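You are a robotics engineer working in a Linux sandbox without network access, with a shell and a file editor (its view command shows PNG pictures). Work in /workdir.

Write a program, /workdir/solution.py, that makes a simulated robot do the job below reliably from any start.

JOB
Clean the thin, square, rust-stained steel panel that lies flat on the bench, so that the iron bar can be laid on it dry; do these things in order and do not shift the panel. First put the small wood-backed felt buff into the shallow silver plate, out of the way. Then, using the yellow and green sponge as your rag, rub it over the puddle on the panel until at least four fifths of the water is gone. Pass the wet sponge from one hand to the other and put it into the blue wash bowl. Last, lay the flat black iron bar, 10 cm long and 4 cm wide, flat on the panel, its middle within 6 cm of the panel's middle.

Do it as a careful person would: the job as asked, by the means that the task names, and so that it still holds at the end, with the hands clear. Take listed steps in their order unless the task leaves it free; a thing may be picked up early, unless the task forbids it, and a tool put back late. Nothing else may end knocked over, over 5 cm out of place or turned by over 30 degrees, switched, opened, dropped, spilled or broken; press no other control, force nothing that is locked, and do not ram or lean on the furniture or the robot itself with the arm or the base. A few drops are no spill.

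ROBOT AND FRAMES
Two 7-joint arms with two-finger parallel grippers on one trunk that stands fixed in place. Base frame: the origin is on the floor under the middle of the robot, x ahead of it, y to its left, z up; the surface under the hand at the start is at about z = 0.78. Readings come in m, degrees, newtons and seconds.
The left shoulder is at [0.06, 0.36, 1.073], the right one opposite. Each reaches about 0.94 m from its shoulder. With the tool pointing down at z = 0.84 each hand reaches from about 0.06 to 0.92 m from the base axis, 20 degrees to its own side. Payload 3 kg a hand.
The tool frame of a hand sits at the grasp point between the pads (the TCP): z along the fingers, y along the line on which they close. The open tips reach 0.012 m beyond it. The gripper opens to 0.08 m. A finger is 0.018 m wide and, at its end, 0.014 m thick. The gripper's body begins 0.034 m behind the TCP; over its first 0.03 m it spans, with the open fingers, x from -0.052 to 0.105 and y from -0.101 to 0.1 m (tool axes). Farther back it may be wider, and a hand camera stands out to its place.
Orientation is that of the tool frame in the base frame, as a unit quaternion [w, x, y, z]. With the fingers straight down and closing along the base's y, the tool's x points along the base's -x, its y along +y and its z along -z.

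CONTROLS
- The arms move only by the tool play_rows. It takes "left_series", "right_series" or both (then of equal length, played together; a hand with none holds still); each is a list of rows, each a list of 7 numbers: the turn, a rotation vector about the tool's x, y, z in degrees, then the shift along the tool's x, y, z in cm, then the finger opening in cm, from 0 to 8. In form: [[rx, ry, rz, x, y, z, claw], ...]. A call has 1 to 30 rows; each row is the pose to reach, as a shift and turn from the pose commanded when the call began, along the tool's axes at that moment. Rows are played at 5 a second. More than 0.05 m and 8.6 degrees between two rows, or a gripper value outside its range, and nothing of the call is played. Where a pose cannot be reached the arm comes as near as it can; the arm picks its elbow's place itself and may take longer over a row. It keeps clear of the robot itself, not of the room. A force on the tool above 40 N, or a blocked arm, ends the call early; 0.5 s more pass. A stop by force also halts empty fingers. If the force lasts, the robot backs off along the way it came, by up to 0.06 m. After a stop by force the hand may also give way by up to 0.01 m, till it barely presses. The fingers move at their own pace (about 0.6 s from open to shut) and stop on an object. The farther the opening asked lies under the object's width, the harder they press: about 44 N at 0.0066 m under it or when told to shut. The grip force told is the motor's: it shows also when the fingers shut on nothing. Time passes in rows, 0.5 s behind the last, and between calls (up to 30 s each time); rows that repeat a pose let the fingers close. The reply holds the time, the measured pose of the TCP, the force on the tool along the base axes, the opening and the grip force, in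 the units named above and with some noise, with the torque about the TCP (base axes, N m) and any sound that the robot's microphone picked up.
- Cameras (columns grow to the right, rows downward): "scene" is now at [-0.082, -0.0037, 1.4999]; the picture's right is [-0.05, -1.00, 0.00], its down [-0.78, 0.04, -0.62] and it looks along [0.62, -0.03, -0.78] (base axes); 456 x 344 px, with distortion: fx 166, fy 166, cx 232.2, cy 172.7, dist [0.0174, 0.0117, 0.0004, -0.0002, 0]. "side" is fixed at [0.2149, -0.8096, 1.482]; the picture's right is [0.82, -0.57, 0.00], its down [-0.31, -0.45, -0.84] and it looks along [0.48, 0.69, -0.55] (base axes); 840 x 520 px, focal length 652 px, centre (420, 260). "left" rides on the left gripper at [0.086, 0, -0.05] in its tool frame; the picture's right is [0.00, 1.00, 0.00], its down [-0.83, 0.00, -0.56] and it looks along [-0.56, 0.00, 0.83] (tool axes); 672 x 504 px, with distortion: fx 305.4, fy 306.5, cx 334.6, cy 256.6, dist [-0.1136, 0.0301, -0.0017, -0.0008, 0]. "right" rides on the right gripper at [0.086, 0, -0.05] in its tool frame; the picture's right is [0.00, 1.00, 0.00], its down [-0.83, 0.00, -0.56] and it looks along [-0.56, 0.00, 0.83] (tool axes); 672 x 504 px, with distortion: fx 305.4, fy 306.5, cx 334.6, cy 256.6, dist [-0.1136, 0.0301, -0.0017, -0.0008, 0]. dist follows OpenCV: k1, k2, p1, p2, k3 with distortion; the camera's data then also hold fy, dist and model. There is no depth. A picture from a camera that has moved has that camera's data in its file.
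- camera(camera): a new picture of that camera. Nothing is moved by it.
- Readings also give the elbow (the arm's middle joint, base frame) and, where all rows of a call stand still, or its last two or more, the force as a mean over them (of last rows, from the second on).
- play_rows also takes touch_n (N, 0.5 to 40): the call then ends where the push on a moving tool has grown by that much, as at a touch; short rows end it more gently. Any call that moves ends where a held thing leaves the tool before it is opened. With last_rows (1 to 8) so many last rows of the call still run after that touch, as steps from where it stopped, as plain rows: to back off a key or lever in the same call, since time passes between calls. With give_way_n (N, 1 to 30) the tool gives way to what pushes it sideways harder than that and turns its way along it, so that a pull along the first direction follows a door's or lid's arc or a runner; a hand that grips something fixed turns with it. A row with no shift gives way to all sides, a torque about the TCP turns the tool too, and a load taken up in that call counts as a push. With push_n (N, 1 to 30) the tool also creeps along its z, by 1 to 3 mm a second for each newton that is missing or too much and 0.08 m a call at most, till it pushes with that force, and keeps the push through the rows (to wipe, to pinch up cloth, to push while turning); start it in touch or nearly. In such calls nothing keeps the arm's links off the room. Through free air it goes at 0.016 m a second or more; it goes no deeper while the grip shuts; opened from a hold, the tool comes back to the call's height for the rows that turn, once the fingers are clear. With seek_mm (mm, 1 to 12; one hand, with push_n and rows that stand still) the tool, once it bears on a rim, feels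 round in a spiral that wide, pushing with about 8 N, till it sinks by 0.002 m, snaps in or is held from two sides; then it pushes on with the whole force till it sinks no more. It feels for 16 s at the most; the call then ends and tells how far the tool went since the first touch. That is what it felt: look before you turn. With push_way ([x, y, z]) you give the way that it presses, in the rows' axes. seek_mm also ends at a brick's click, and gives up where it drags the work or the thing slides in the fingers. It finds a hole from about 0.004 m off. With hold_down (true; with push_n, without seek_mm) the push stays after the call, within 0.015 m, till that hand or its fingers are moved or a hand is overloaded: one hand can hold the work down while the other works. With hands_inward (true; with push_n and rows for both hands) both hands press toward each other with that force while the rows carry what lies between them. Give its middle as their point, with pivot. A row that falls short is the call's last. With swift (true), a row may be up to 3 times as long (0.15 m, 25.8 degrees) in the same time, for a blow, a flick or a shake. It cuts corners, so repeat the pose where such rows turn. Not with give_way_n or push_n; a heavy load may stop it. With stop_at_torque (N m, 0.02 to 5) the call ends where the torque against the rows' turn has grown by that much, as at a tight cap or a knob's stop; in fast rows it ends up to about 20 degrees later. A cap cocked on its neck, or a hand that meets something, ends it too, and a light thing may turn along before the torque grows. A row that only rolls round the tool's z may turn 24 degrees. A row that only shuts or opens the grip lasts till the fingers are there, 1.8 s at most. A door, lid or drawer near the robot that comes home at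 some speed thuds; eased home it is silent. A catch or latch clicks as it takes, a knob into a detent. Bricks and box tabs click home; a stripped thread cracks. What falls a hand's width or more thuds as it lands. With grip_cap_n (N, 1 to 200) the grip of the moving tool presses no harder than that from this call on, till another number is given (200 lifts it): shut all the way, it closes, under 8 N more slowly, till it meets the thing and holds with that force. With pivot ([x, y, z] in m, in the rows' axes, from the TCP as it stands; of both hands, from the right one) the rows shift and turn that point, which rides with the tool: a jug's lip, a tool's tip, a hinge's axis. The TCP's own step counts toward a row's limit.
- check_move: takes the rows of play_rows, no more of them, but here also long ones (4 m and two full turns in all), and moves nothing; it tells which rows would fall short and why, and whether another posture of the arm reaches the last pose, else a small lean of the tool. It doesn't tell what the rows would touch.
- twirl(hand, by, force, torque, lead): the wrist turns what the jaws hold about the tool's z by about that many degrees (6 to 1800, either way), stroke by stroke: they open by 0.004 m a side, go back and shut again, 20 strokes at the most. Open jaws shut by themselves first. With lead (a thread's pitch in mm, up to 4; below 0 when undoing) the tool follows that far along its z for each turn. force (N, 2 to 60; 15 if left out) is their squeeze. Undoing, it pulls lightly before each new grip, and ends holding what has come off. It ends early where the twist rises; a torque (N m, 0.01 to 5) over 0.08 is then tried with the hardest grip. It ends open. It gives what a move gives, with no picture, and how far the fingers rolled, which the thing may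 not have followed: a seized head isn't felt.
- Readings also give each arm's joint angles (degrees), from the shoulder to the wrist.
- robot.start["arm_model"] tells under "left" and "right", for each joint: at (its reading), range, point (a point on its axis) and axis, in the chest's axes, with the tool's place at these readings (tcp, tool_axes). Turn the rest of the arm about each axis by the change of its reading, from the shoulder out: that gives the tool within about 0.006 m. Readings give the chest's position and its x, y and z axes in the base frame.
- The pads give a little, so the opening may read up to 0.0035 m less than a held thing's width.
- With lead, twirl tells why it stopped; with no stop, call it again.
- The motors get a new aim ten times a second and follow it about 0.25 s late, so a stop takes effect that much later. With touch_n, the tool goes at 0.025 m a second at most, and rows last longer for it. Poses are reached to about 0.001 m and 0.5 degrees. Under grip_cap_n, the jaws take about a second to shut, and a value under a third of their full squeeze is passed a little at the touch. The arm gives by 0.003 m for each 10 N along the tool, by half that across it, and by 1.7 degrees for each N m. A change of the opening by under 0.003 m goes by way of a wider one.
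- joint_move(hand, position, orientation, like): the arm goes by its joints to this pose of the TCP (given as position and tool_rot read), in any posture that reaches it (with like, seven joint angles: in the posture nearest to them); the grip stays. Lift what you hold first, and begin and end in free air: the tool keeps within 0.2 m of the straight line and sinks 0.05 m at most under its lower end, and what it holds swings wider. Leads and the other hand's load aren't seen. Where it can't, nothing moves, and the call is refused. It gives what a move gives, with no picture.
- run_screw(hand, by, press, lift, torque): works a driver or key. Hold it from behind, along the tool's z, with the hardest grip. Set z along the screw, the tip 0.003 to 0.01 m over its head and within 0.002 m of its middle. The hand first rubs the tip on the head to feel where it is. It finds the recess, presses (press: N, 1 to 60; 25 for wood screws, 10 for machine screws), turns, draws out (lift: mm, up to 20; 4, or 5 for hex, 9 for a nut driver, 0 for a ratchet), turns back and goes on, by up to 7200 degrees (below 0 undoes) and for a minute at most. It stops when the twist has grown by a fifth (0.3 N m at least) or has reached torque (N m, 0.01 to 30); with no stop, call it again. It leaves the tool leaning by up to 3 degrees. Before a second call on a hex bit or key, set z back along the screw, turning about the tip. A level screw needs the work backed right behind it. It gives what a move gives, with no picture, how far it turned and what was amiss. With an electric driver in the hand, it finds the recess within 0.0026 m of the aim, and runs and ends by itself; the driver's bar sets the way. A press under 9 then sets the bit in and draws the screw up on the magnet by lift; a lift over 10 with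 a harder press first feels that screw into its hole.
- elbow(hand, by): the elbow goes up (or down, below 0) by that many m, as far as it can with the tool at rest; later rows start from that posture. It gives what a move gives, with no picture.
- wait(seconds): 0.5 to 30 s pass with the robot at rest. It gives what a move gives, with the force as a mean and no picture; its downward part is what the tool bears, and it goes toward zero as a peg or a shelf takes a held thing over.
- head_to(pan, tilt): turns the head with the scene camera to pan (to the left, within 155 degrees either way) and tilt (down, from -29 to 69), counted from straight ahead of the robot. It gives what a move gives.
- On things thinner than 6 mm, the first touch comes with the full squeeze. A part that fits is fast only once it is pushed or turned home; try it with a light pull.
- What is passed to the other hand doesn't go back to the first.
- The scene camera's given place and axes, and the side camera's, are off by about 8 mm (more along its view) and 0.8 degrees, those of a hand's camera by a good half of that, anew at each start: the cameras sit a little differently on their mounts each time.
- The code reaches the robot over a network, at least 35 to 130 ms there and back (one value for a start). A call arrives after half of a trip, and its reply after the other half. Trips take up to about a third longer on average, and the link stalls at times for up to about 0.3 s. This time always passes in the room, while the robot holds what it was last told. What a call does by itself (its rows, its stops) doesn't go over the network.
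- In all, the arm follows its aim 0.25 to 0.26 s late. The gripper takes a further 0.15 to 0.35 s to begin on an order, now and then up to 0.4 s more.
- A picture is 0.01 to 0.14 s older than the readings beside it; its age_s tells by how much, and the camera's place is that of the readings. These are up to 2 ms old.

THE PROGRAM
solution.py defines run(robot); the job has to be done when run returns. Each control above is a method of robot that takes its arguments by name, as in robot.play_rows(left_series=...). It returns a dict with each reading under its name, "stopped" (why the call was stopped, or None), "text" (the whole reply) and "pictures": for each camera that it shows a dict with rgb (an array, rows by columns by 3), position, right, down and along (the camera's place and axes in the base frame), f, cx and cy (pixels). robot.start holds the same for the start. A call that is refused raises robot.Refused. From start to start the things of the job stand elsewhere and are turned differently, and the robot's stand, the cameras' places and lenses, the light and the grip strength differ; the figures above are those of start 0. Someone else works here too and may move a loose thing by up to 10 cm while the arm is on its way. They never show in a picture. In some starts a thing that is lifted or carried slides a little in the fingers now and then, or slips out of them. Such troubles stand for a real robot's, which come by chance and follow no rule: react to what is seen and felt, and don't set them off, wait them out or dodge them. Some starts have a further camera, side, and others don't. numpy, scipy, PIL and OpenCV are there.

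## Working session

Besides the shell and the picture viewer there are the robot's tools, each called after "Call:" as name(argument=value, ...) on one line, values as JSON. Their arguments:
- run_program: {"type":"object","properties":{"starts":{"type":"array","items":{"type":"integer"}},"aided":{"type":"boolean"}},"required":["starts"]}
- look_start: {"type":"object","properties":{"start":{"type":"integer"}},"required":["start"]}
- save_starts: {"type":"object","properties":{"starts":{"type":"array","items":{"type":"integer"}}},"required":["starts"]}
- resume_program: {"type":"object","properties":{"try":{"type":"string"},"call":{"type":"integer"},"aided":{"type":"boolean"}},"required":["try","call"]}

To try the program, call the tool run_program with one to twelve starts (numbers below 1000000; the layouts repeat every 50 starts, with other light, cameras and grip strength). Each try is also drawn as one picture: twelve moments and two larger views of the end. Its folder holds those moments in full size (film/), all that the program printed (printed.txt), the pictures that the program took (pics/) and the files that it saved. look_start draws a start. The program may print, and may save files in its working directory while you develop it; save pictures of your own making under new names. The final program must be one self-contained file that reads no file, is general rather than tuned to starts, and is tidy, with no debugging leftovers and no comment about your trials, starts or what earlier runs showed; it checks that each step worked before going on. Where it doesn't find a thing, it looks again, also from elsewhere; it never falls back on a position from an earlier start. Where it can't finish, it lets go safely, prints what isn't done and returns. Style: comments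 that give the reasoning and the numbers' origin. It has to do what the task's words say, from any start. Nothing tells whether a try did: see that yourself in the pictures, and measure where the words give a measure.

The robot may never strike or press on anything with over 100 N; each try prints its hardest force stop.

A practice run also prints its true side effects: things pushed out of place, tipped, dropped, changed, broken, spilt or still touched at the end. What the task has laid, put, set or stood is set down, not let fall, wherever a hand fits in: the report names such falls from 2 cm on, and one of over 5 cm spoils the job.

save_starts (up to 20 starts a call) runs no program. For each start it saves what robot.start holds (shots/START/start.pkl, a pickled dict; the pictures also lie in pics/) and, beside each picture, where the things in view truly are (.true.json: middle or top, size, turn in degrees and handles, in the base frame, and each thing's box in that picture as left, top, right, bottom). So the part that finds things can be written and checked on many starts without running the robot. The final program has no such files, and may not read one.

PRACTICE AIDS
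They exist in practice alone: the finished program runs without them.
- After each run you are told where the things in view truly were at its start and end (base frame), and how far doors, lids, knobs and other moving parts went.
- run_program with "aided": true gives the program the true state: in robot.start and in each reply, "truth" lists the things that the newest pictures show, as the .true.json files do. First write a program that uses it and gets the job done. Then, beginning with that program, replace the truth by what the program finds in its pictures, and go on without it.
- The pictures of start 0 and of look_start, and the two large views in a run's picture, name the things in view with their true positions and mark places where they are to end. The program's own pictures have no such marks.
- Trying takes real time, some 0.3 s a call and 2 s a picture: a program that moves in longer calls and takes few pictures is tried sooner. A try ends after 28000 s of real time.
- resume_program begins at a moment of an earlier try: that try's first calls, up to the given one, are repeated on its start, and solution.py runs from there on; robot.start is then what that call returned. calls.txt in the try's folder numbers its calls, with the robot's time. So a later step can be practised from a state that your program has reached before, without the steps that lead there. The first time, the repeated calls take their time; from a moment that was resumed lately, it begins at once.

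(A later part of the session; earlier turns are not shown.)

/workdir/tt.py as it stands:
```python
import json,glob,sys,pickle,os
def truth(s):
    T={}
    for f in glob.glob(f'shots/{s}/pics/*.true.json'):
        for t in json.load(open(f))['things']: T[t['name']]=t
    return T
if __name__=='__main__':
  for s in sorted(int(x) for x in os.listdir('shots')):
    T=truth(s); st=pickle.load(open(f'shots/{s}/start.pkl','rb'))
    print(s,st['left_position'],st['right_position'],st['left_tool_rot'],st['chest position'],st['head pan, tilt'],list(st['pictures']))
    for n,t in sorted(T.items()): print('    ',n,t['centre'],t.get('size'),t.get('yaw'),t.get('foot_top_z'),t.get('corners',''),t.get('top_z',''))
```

View /tmp/m_scene.png

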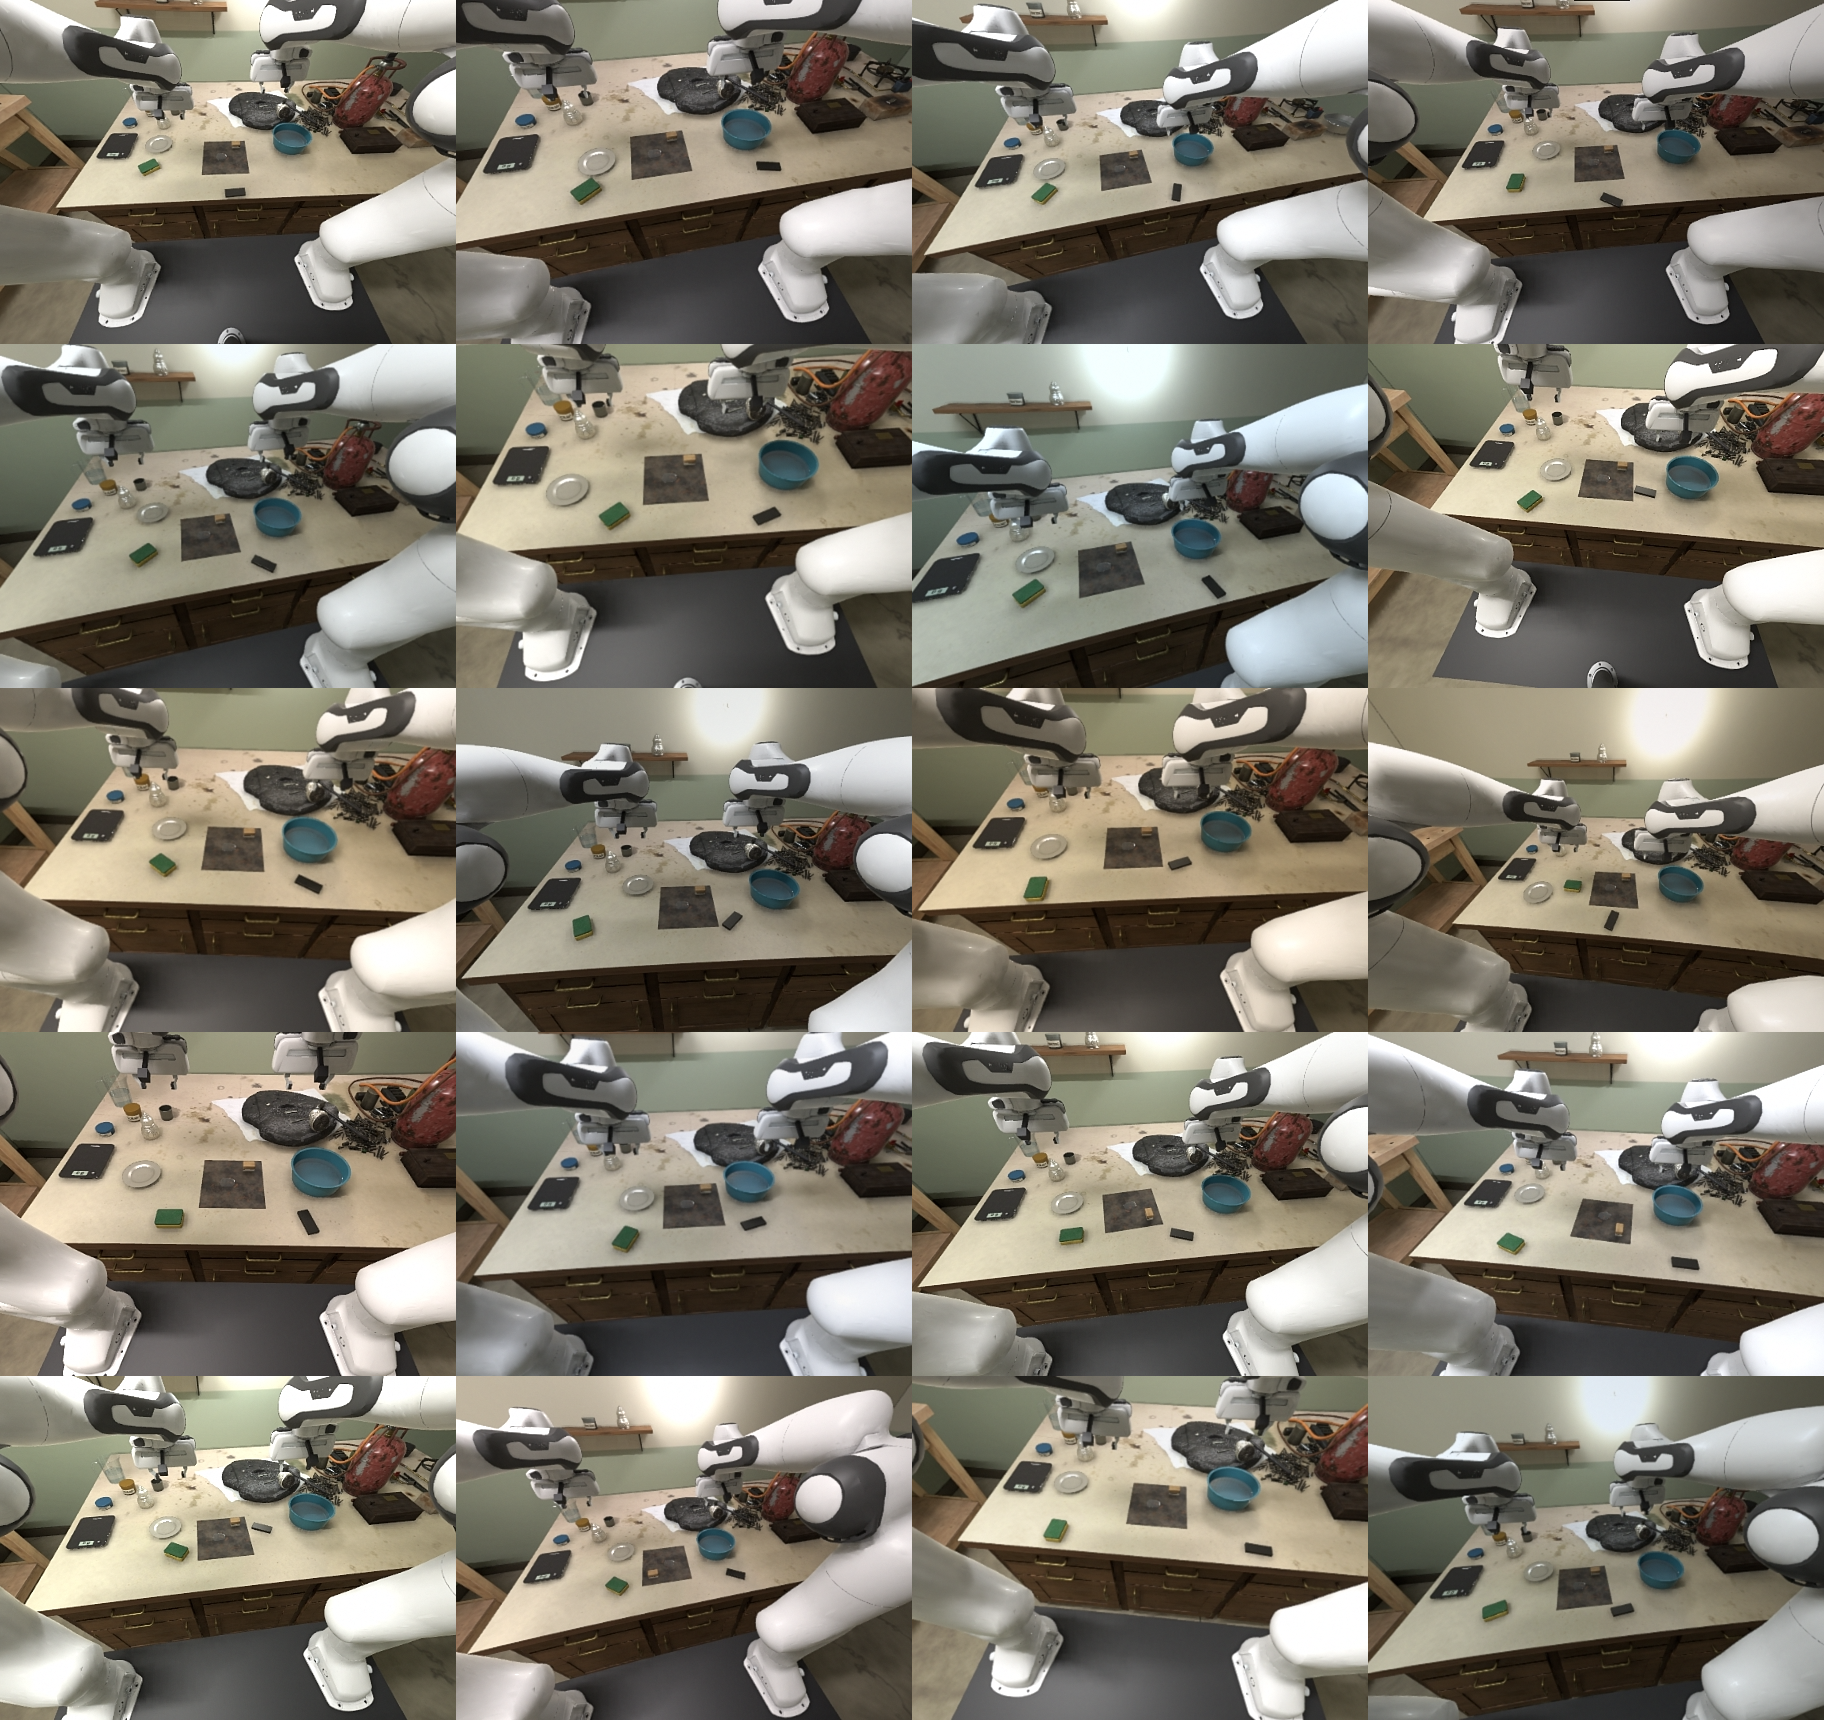

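View /tmp/m_left.png

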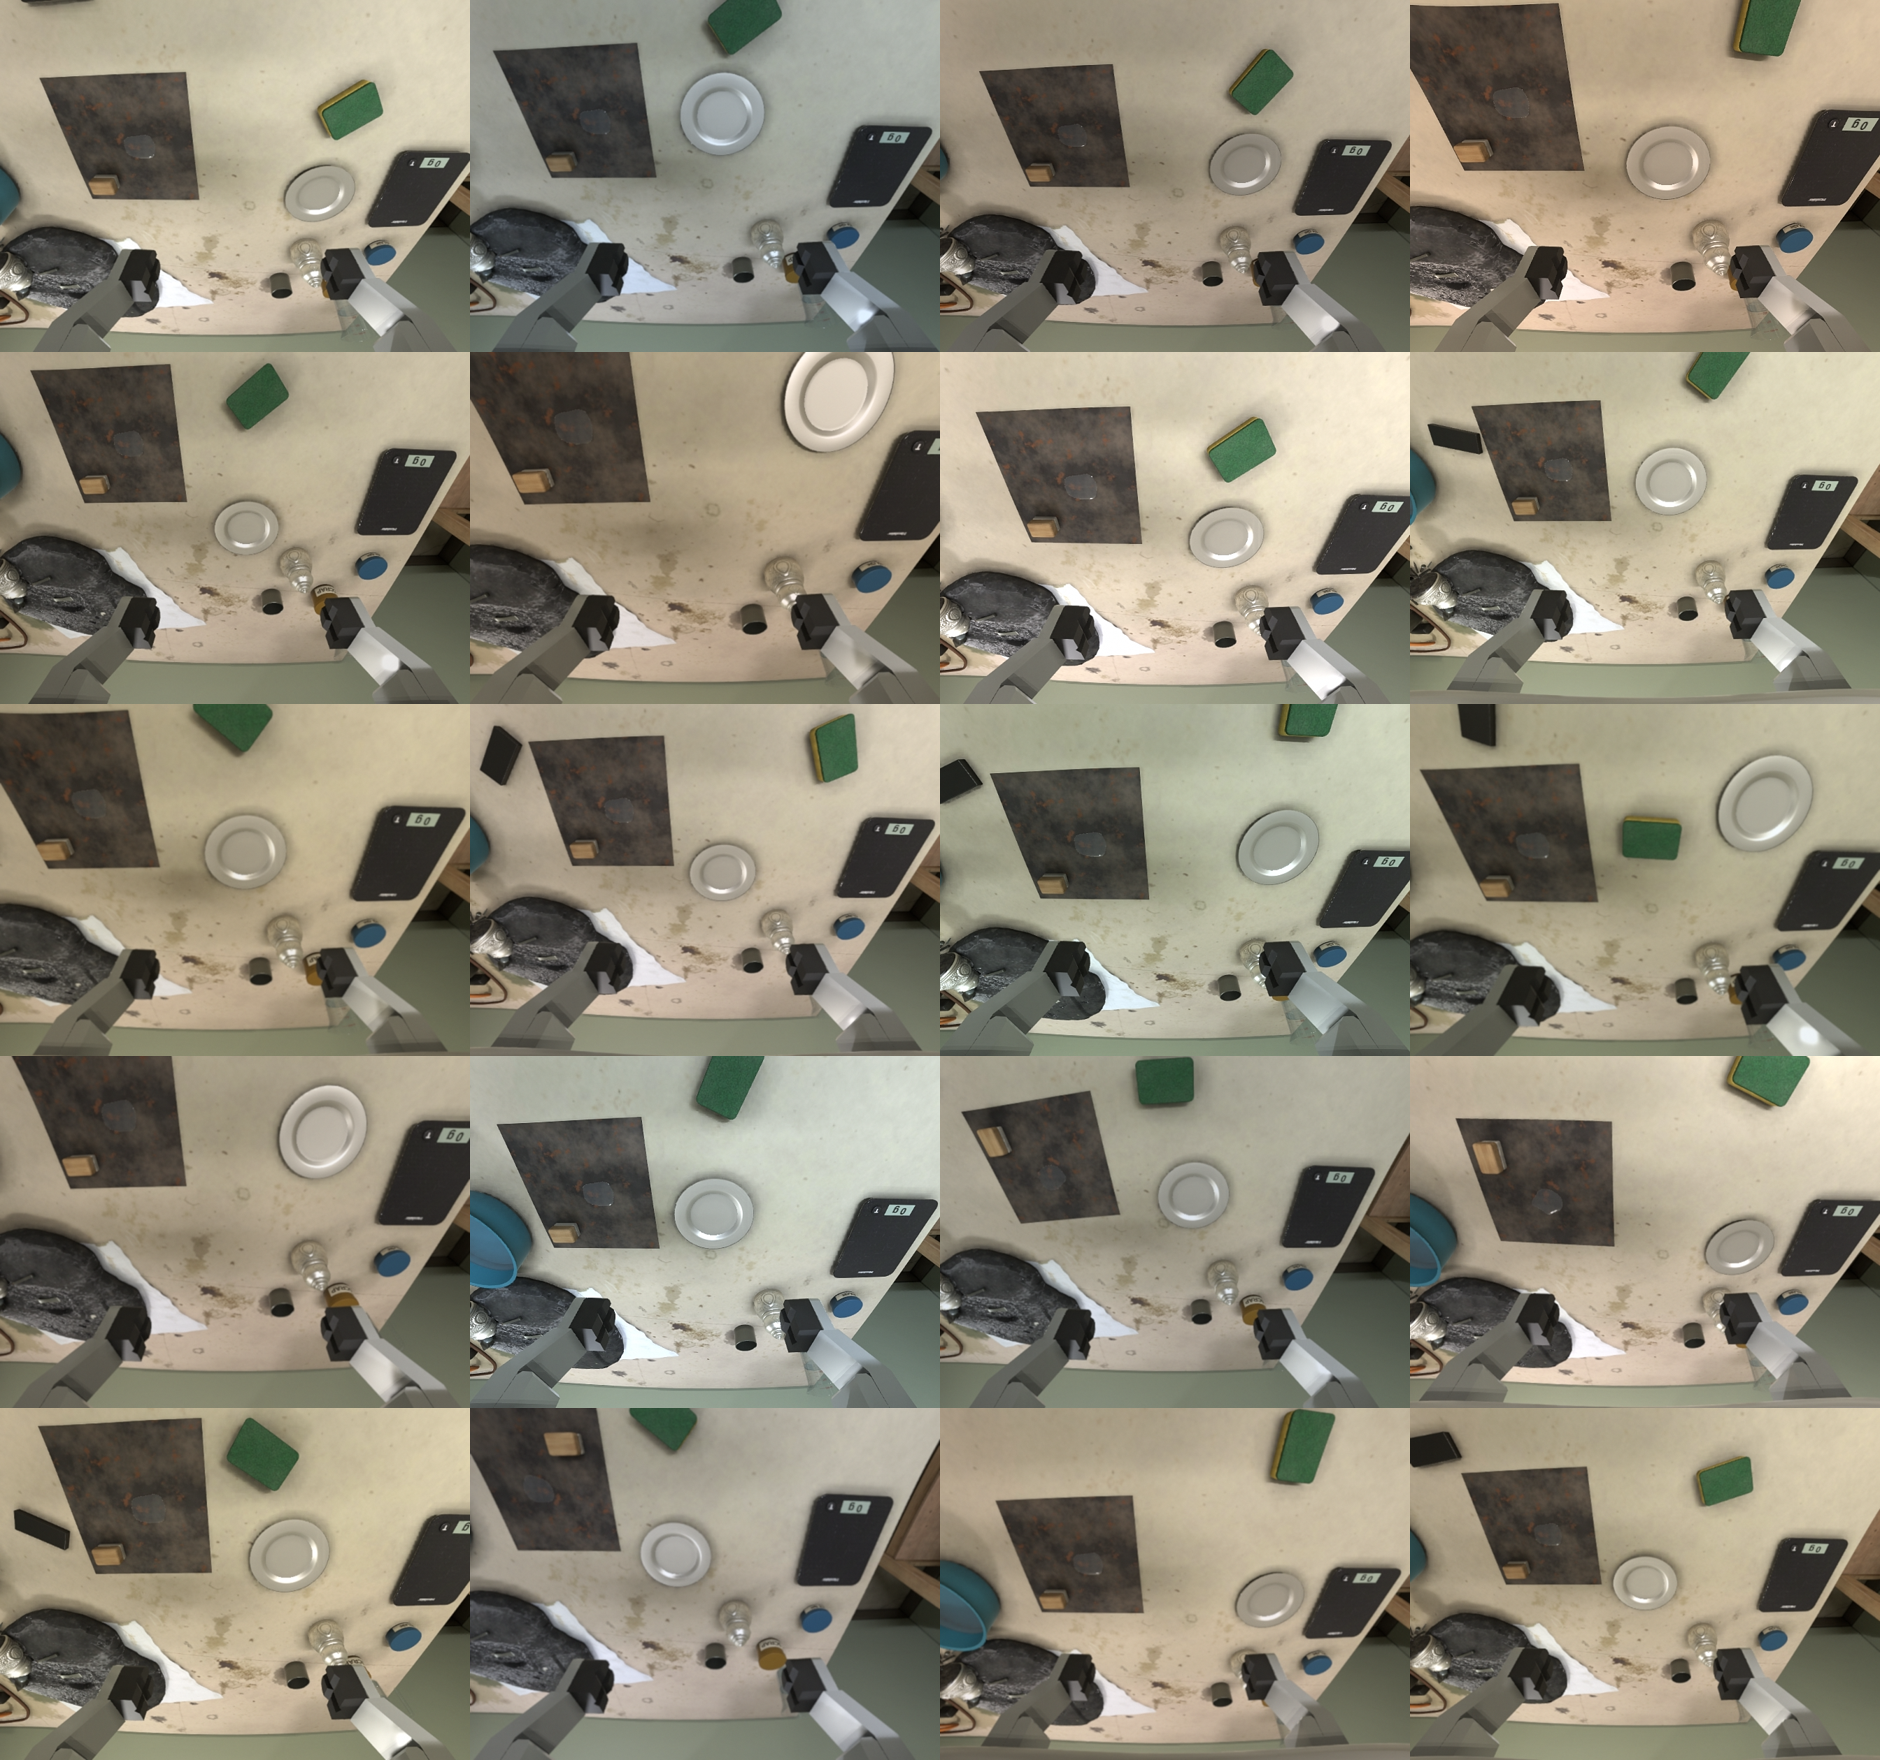

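View /tmp/m_right.png

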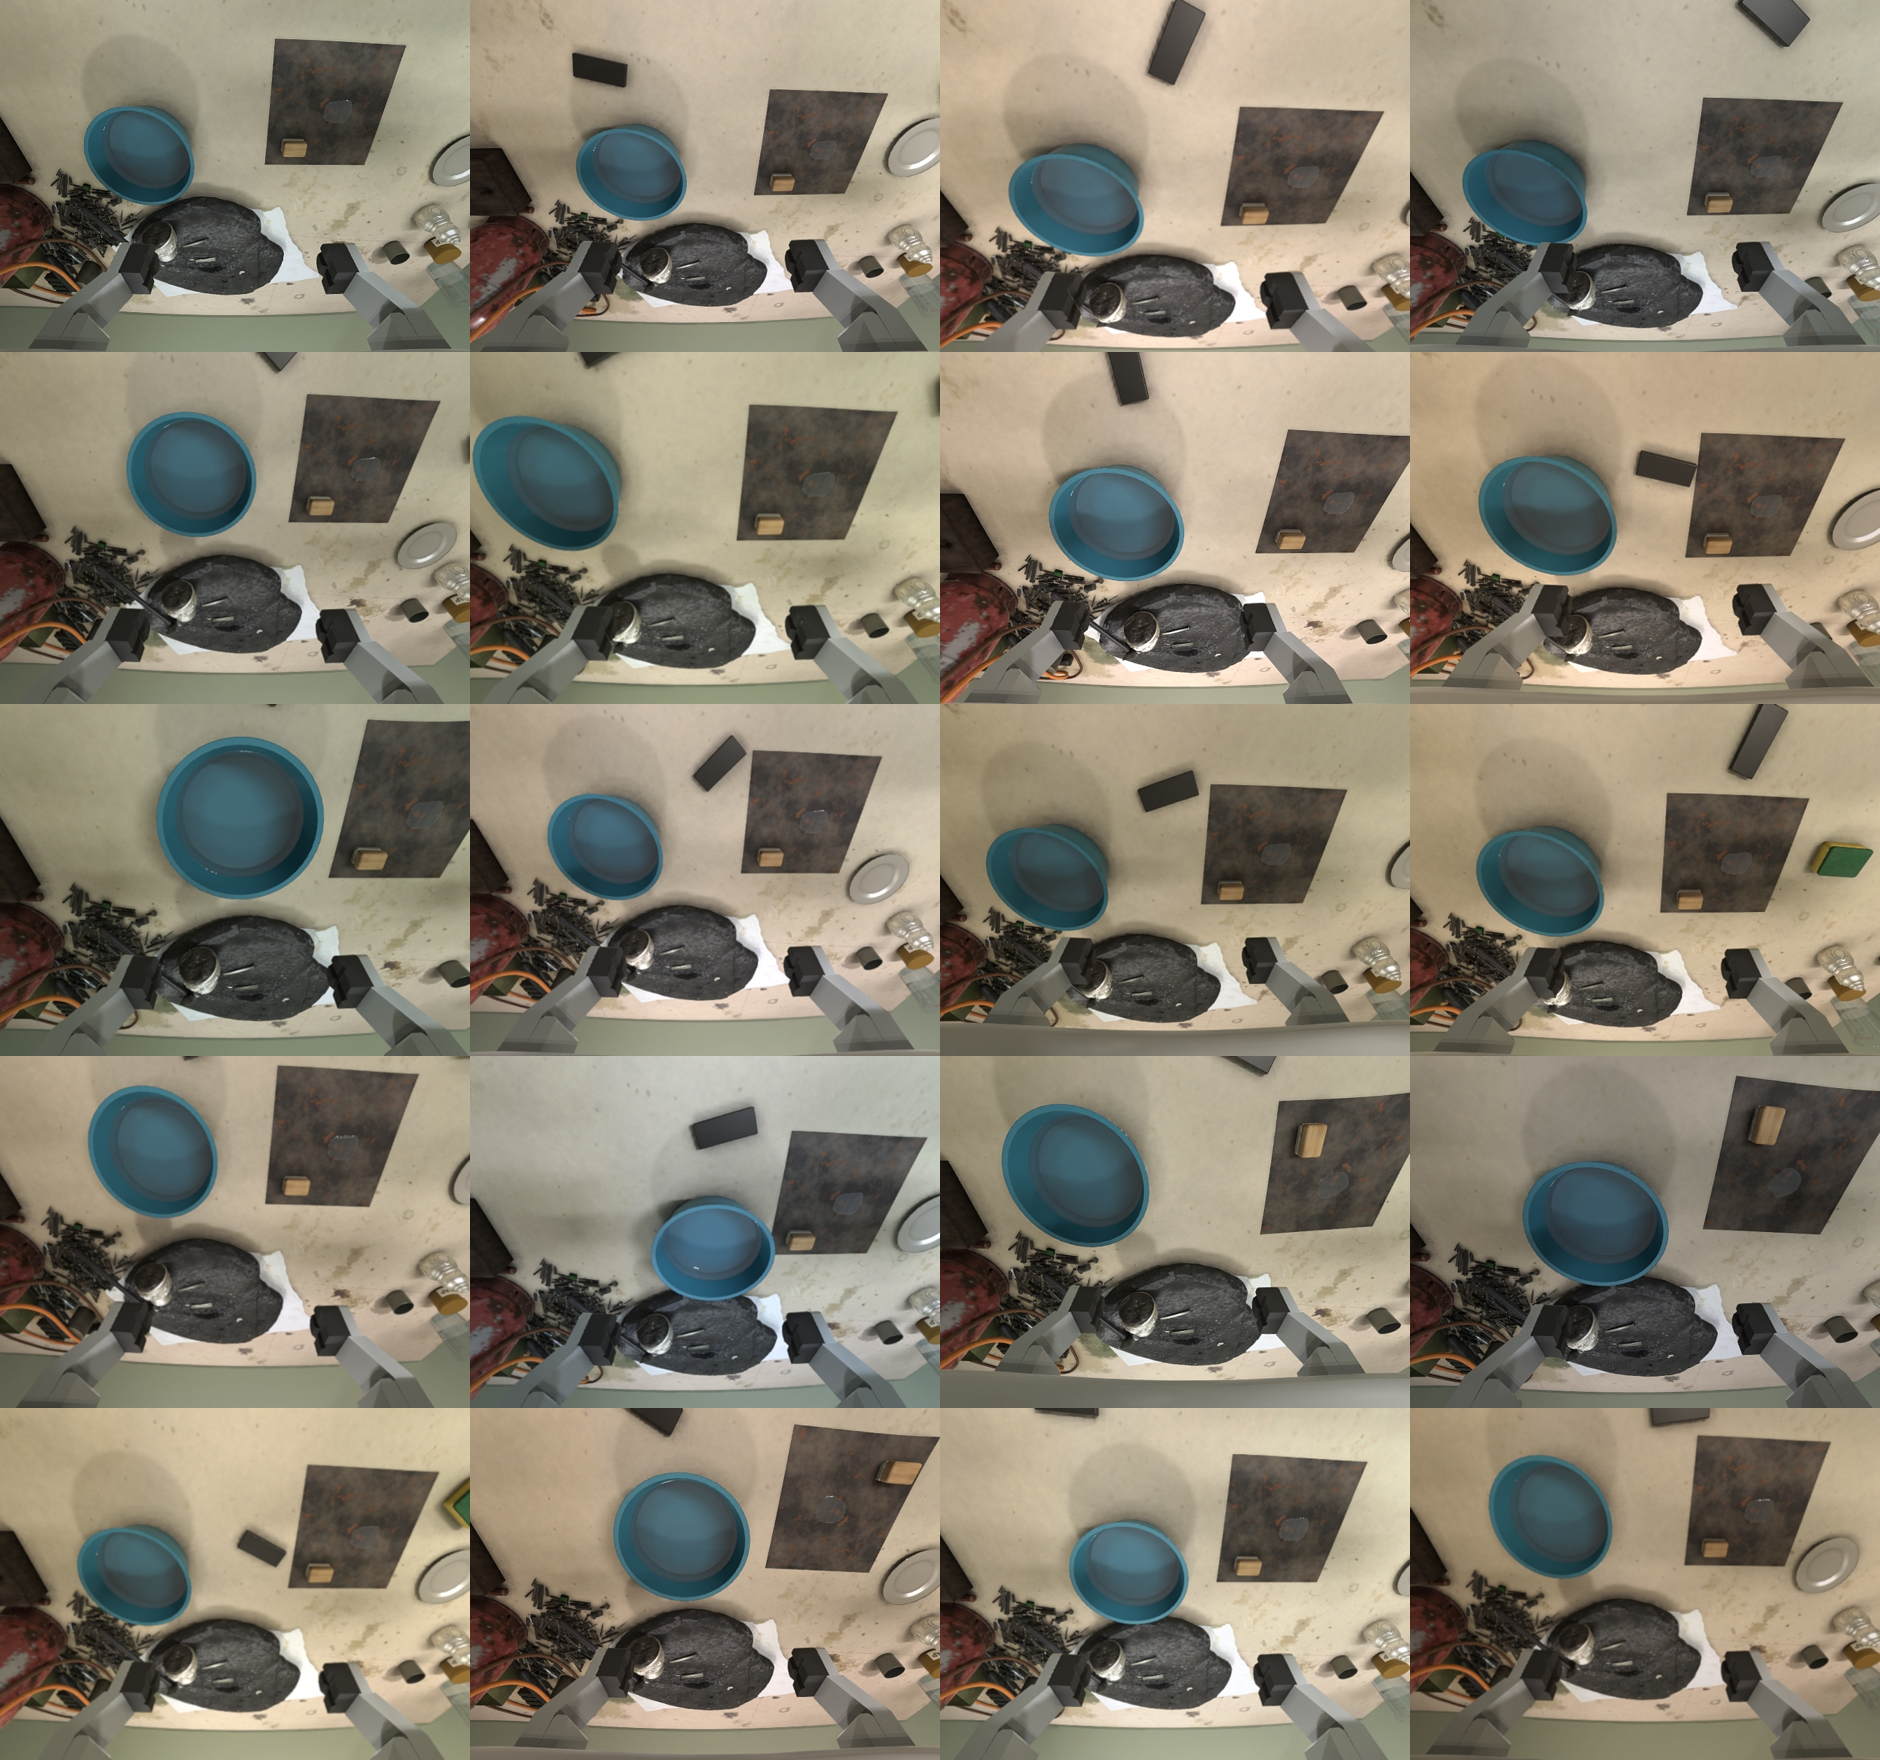

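```bash
cd /workdir; cat > vis.py <<'E'
import numpy as np, cv2, pickle, json
from tt import truth
def project(p,P):
    P=np.asarray(P,float); d=P-np.asarray(p['position'])
    x=d@np.asarray(p['right']);y=d@np.asarray(p['down']);z=d@np.asarray(p['along'])
    x=x/z;y=y/z
    k1,k2,p1,p2,k3=p.get('dist',np.zeros(5))
    r2=x*x+y*y; g=1+k1*r2+k2*r2*r2+k3*r2**3
    u=x*g+2*p1*x*y+p2*(r2+2*x*x); v=y*g+p1*(r2+2*y*y)+2*p2*x*y
    return np.stack([u*p['f']+p['cx'],v*p.get('fy',p['f'])+p['cy']],-1)
def ortho(p,c,half,z,res=0.001):
    n=int(2*half/res); a=(np.arange(n)-(n-1)/2)*res
    X,Y=np.meshgrid(c[0]-a,c[1]-a,indexing='ij')
    uv=project(p,np.stack([X,Y,np.full_like(X,z)],-1)).astype(np.float32)
    return cv2.remap(p['rgb'],uv[...,0],uv[...,1],cv2.INTER_CUBIC)
def load(s): return pickle.load(open(f'shots/{s}/start.pkl','rb'))
def montage(ims,cols,path):
    h=max(i.shape[0] for i in ims);w=max(i.shape[1] for i in ims)
    rows=(len(ims)+cols-1)//cols
    M=np.zeros((rows*h,cols*w,3),np.uint8)
    for k,i in enumerate(ims):
        if i.ndim==2: i=np.dstack([i]*3)
        M[k//cols*h:k//cols*h+i.shape[0],k%cols*w:k%cols*w+i.shape[1]]=i
    cv2.imwrite(path,M[...,::-1])
def loadpic(base):
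    p=json.load(open(base+'.json')); p={k:(np.array(v) if isinstance(v,list) else v) for k,v in p.items()}
    p['rgb']=cv2.imread(base+'.png')[...,::-1].copy(); return p
E
python3 -c "
from vis import *
ims=[]
for s in (0,1,5,8,14,15,17,19):
    st=load(s);T=truth(s)
    for c in ('left','right'):
        im=ortho(st['pictures'][c],T['steel heat plate']['centre'],.16,.781,.001)
        ims.append(np.clip(im*1.6,0,255).astype(np.uint8))
montage(ims,4,'/tmp/a.png')
from PIL import Image
Image.open('shots/0/pics/000_side.png').crop((150,150,700,520)).resize((1650,1110),Image.LANCZOS).save('/tmp/b.png')
"
```

```text
(no output)
```

View /tmp/a.png

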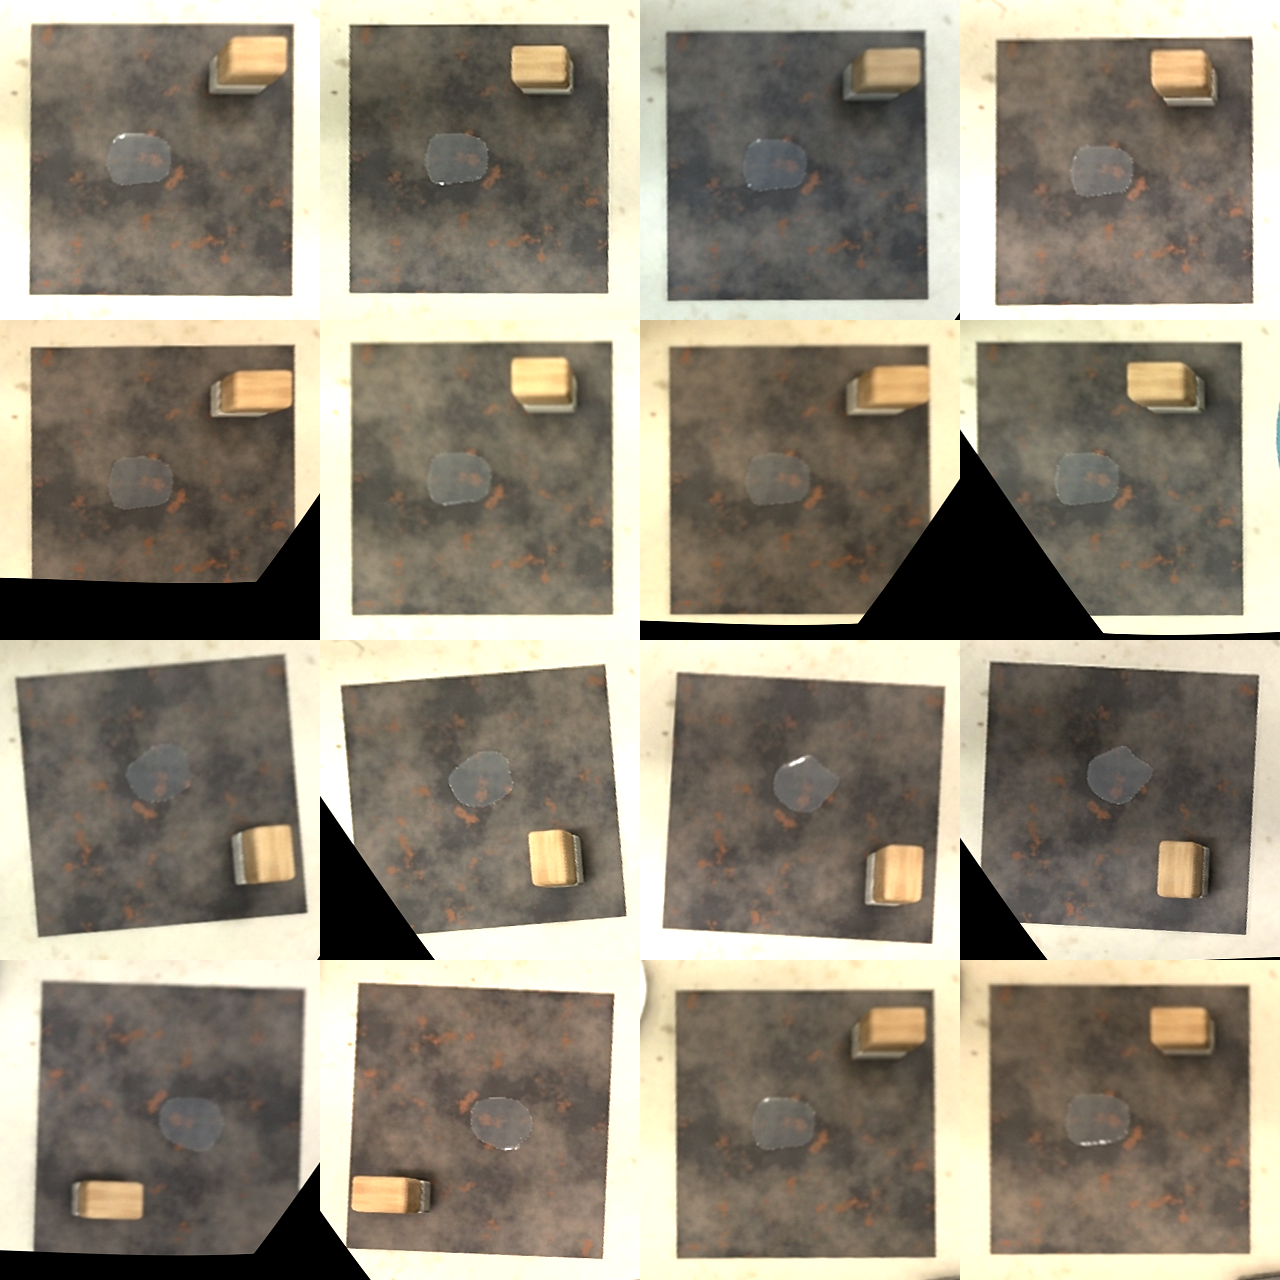

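View /tmp/b.png

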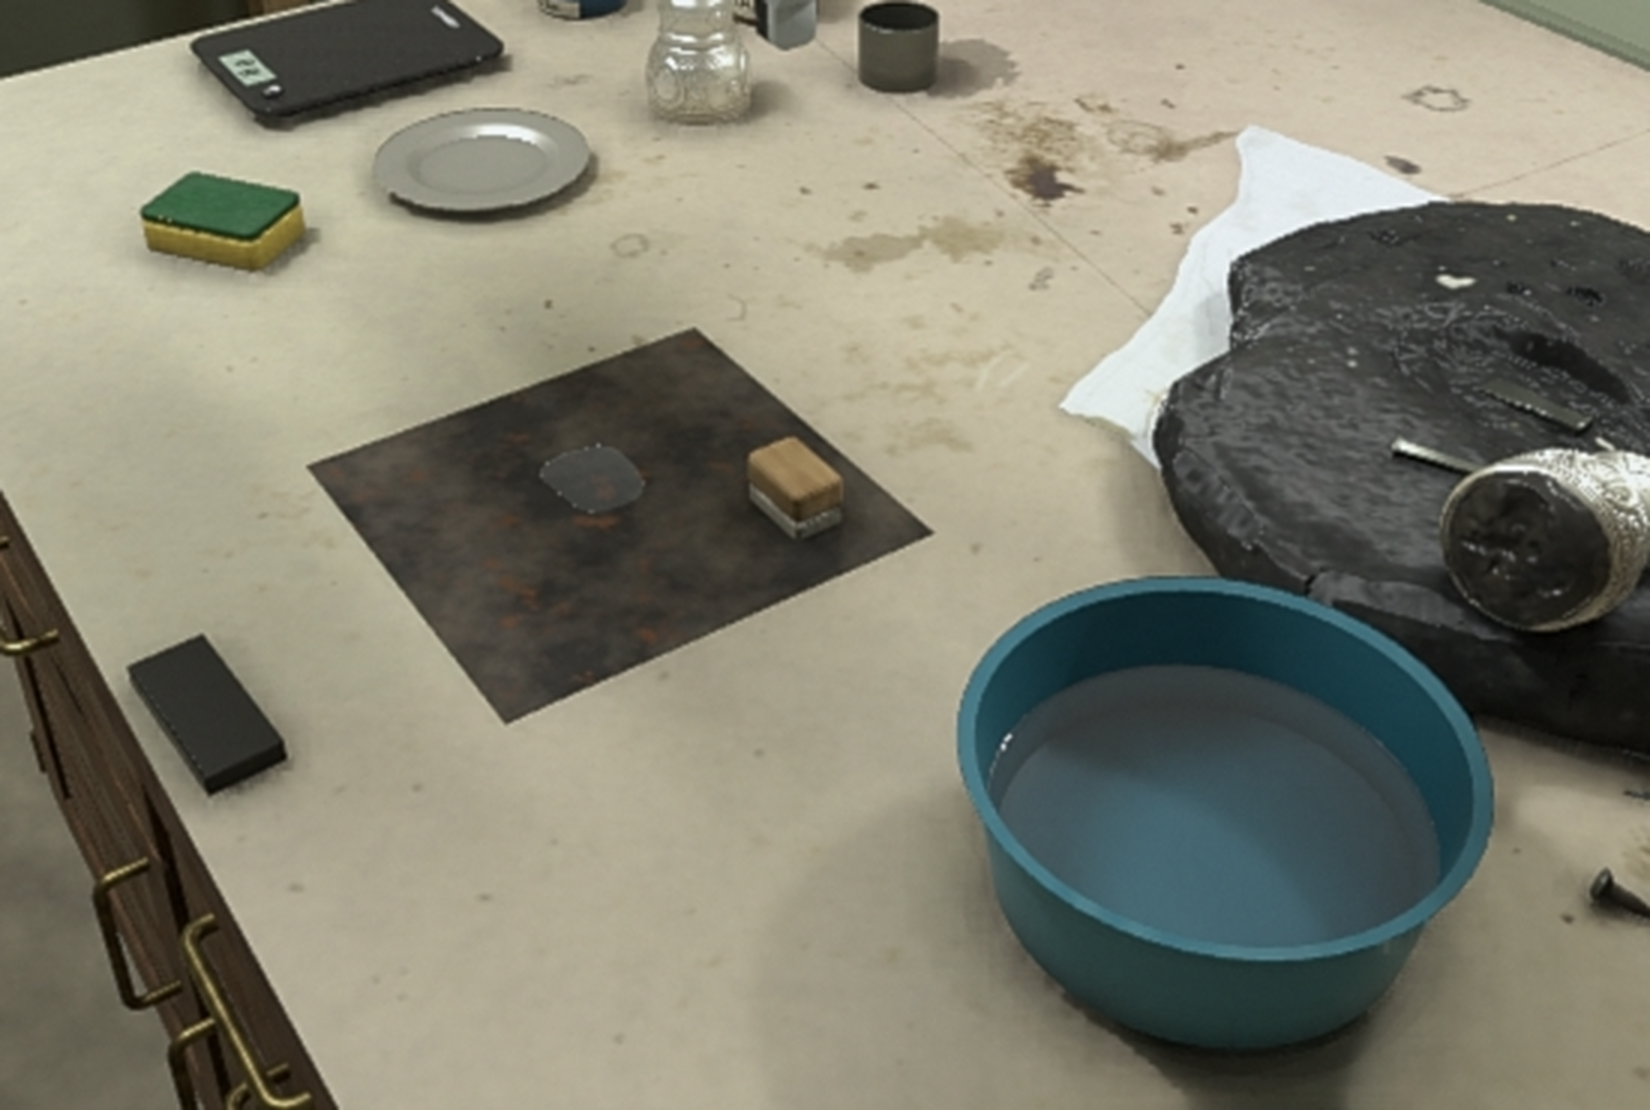

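```bash
cd /workdir; cat > lib0.py <<'E'
import numpy as np, cv2, time
from scipy.spatial.transform import Rotation as Rot
def down(yaw,lean=0):
    R=np.diag([-1.,1,-1])
    return Rot.from_euler('z',yaw,degrees=True).as_matrix()@R@Rot.from_euler('y',-lean,degrees=True).as_matrix()
class B:
    def __init__(s,robot):
        s.r=robot; s.last=robot.start; s.claw={h:robot.start[h+'_grip_width']*100 for h in('left','right')}
    def pose(s,h):
        q=s.last[h+'_tool_rot']
        return np.array(s.last[h+'_position']),Rot.from_quat([*q[1:],q[0]]).as_matrix()
    def rows(s,h,way,step=.04,turn=7.5,claw=None):
        p0,R0=s.pose(h); p,R=p0,R0; out=[]
        if claw is not None: s.claw[h]=claw
        for q,S in way:
            q=np.array(q,float); S=R if S is None else S
            rv=Rot.from_matrix(R.T@S).as_rotvec()
            n=max(1,int(np.ceil(max(np.linalg.norm(q-p)/step,np.degrees(np.linalg.norm(rv))/turn))))
            for i in range(1,n+1):
                out.append((p+(q-p)*i/n,R@Rot.from_rotvec(rv*i/n).as_matrix()))
            p,R=q,S
        return out
    def rel(s,h,P):
        p0,R0=s.pose(h)
        return [[*map(float,Rot.from_matrix(R0.T@R).as_rotvec(degrees=True)),*map(float,100*R0.T@(p-p0)),s.claw[h]] for p,R in P]
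    def go(s,h,way,step=.04,turn=7.5,claw=None,**k):
        P=s.rows(h,way,step,turn,claw)
        while P:
            s.last=s.r.play_rows(**{h+'_series':s.rel(h,P[:20])},**k); P=P[20:]
            if s.last['stopped']: break
        s.show(h); return s.last
    def grip(s,h,w,n=1,**k):
        s.claw[h]=w
        s.last=s.r.play_rows(**{h+'_series':[[0,0,0,0,0,0,w]]*n},**k); s.show(h); return s.last
    def show(s,h):
        L=s.last
        print(L['time'],h,L[h+'_position'],'F',L[h+'_force'],'w',L[h+'_grip_width'],L[h+'_grip_force'],L[h+'_joint angles'],L['stopped'],list(L.get('pictures',{})))
    def pic(s,c):
        s.last2=s.r.camera(camera=c); return s.last2['pictures'][c]
    def T(s,n,rep=None):
        for t in (rep or s.r.start)['truth']:
            if t['name']==n: return t
E
cat > e1.py <<'E'
def run(robot):
    b=B(robot)
    print(robot.start['truth'])
    sp=b.T('sponge'); c=np.array(sp['centre']); C=np.array(sp['corners'])
    e1=C[1]-C[0]; e2=C[2]-C[1]; L=e1 if np.linalg.norm(e1[:2])>np.linalg.norm(e2[:2]) else e2
    yaw=(np.degrees(np.arctan2(L[1],L[0]))+90)%180-90
    R=down(yaw)
    t=time.time(); r=b.go('left',[(c+[0,0,.12],R)]); print(time.time()-t); print(r['text']); print(r.keys())
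    t=time.time(); b.pic('left'); print(time.time()-t); print(b.last2['text'],b.last2.keys())
    print(robot.check_move(left_series=[[0,0,0,-30,-50,10,8],[0,0,0,-30,-70,10,8]]))
    b.go('left',[([c[0],c[1],.802],R)],step=.02)
    for w in (6,5.5,5,4.5,4):
        b.grip('left',w,3)
    b.pic('left'); b.pic('side')
    b.go('left',[([c[0],c[1],.86],R)],step=.02)
    b.pic('left'); print(b.T('sponge',b.last2))
    R=down(0)
    b.go('left',[([.62,.02,.86],R)])
    b.go('right',[([.55,-.2,1.0],down(60))])
    b.pic('right')
    for z in (.815,.808,.805,.803,.801,.799,.797):
        b.go('left',[([.62,.02,z],R)],step=.01)
        b.last=robot.wait(seconds=.5); b.show('left')
    b.pic('side'); b.pic('left'); print(b.last2['truth'])
    b.go('left',[([.55,.1,.95],R)],step=.02)
    b.pic('right'); b.pic('left');print(b.last2['truth'])
    print(b.last['text'])
E
cat lib0.py e1.py > solution.py
```

```text
(no output)
```

Call:
run_program(starts=[0], aided=true)

```text
start 0: the program ran to its end; ended at 36 s after 35 calls; force stops 0; side effects: sponge is still touched; picture: runs/002_start0/film.png
truly, at the start (base frame, m): felt buff middle [0.7, -0.07, 0.798], turned -90.0 degrees; silver offering plate middle [0.737, 0.405, 0.788], turned -19.0 degrees; sponge middle [0.541, 0.413, 0.796]; wash bowl middle [0.7, -0.4, 0.825], turned -179.0 degrees; flat iron bar middle [0.363, -0.044, 0.787], turned -177.0 degrees; steel heat plate middle [0.62, 0.0, 0.781], turned -90.0 degrees
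truly, at the end (base frame, m): felt buff middle [0.7, -0.07, 0.798], turned -90.0 degrees; silver offering plate middle [0.737, 0.405, 0.788], turned -19.0 degrees; sponge middle [0.55, 0.101, 0.939]; wash bowl middle [0.7, -0.4, 0.825], turned -179.0 degrees; flat iron bar middle [0.363, -0.044, 0.787], turned -177.0 degrees; steel heat plate middle [0.62, 0.0, 0.781], turned -90.0 degrees; middle left upper drawer middle [0.527, -0.125, 0.637], slid to 0.0 (shut 0.0, open 0.34); silver crown middle [0.951, -0.395, 0.875], turned -87.0 degrees
truly, parts that move: scale tare button slides from 0 (shut) to 2 (open) mm: -0 at the start, -0 to -0 on the way, -0 at the end; far left upper drawer slides from 0 (shut) to 340 (open) mm: 0 at the start, 0 to 0 on the way, 0 at the end; far left lower drawer slides from 0 (shut) to 340 (open) mm: 0 at the start, 0 to 0 on the way, 0 at the end; middle left upper drawer slides from 0 (shut) to 340 (open) mm: 0 at the start, 0 to 0 on the way, 0 at the end; middle left lower drawer slides from 0 (shut) to 340 (open) mm: 0 at the start, 0 to 0 on the way, 0 at the end
.34]}, {'name': 'middle left lower drawer', 'centre': [0.527, -0.125, 0.5], 'handles': [[0.324, -0.125, 0.526]], 'moves': 'slides', 'axis': [-1.0, 0.0, 0.0], 'now': 0.0, 'shut_open': [0.0, 0.34]}, {'name': 'silver crown', 'centre': [0.951, -0.395, 0.875], 'size': [0.085, 0.085, 0.136], 'yaw': -87.0, 'tilt': 101, 'foot_top_z': [0.821, 0.93]}]
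35.9 left [0.549, 0.1016, 0.9455] F [-0.1, -0.5, -0.1] w 0.0406 6.5 [36.2, 10.5, -8.4, 125.2, 1.9, 44.6, 26.6] None []
[{'name': 'felt buff', 'centre': [0.7, -0.07, 0.798], 'size': [0.052, 0.034, 0.034], 'yaw': -90.0, 'tilt': 0, 'foot_top_z': [0.781, 0.815]}, {'name': 'silver offering plate', 'centre': [0.737, 0.405, 0.788], 'size': [0.16, 0.16, 0.016], 'yaw': -19.0, 'tilt': 0, 'foot_top_z': [0.78, 0.796]}, {'name': 'sponge', 'centre': [0.55, 0.101, 0.939], 'corners': [[0.593, 0.07, 0.926], [0.594, 0.132, 0.927], [0.508, 0.133, 0.925], [0.508, 0.07, 0.925]], 'top_z': 0.956}, {'name': 'wash bowl', 'centre': [0.7, -0.4, 0.825], 'size': [0.228, 0.222, 0.09], 'yaw': -179.0, 'tilt': 0, 'foot_top_z': [0.78, 0.87]}, {'name': 'flat iron bar', 'centre': [0.363, -0.044, 0.787], 'size': [0.042, 0.1, 0.014], 'yaw': -177.0, 'tilt': 0, 'foot_top_z': [0.78, 0.794]}, {'name': 'steel heat plate', 'centre': [0.62, 0.0, 0.781], 'size': [0.26, 0.27, 0.002], 'yaw': -90.0, 'tilt': 0, 'foot_top_z': [0.78, 0.781]}, {'name': 'middle left upper drawer', 'centre': [0.527, -0.125, 0.637], 'handles': [[0.324, -0.125, 0.663]], 'moves': 'slides', 'axis': [-1.0, 0.0, 0.0], 'now': 0.0, 'shut_open': [0.0, 0.34]}, {'name': 'silver crown', 'centre': [0.951, -0.395, 0.875], 'size': [0.085, 0.085, 0.136], 'yaw': -87.0, 'tilt': 101, 'foot_top_z': [0.821, 0.93]}]
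time: 35.9
left_position: [0.549, 0.1016, 0.9455]
left_tool_rot: [0.0, 0.0, 1.0, 0.003]
left_force: [-0.1, -0.5, -0.1]
left_ft_torque: [-0.01, -0.02, -0.02]
left_grip_width: 0.0406
left_grip_force: 6.5
left_joint angles: [36.2, 10.5, -8.4, 125.2, 1.9, 44.6, 26.6]
left_elbow: [0.1764, 0.2911, 1.3662]
right_position: [0.5498, -0.1979, 1.0001]
right_tool_rot: [-0.001, -0.499, 0.866, 0.0]
right_force: [-0.4, 0.4, -0.7]
right_ft_torque: [0.02, 0.02, 0.01]
right_grip_width: 0.08
right_grip_force: 0.0
right_joint angles: [13.7, -0.4, 4.6, 130.1, 0.1, 50.4, -41.6]
right_elbow: [0.1374, -0.3355, 1.3912]
left joints allow a turn about the tool's z of: [240.0, -90.0]
chest position: [0.0, 0.0002, 1.0728]
chest axes: [[1.0, 0.0001, 0.0001], [-0.0001, 1.0, 0.0], [-0.0001, 0.0, 1.0]]
head pan, tilt: [-2.6, 51.5]
```

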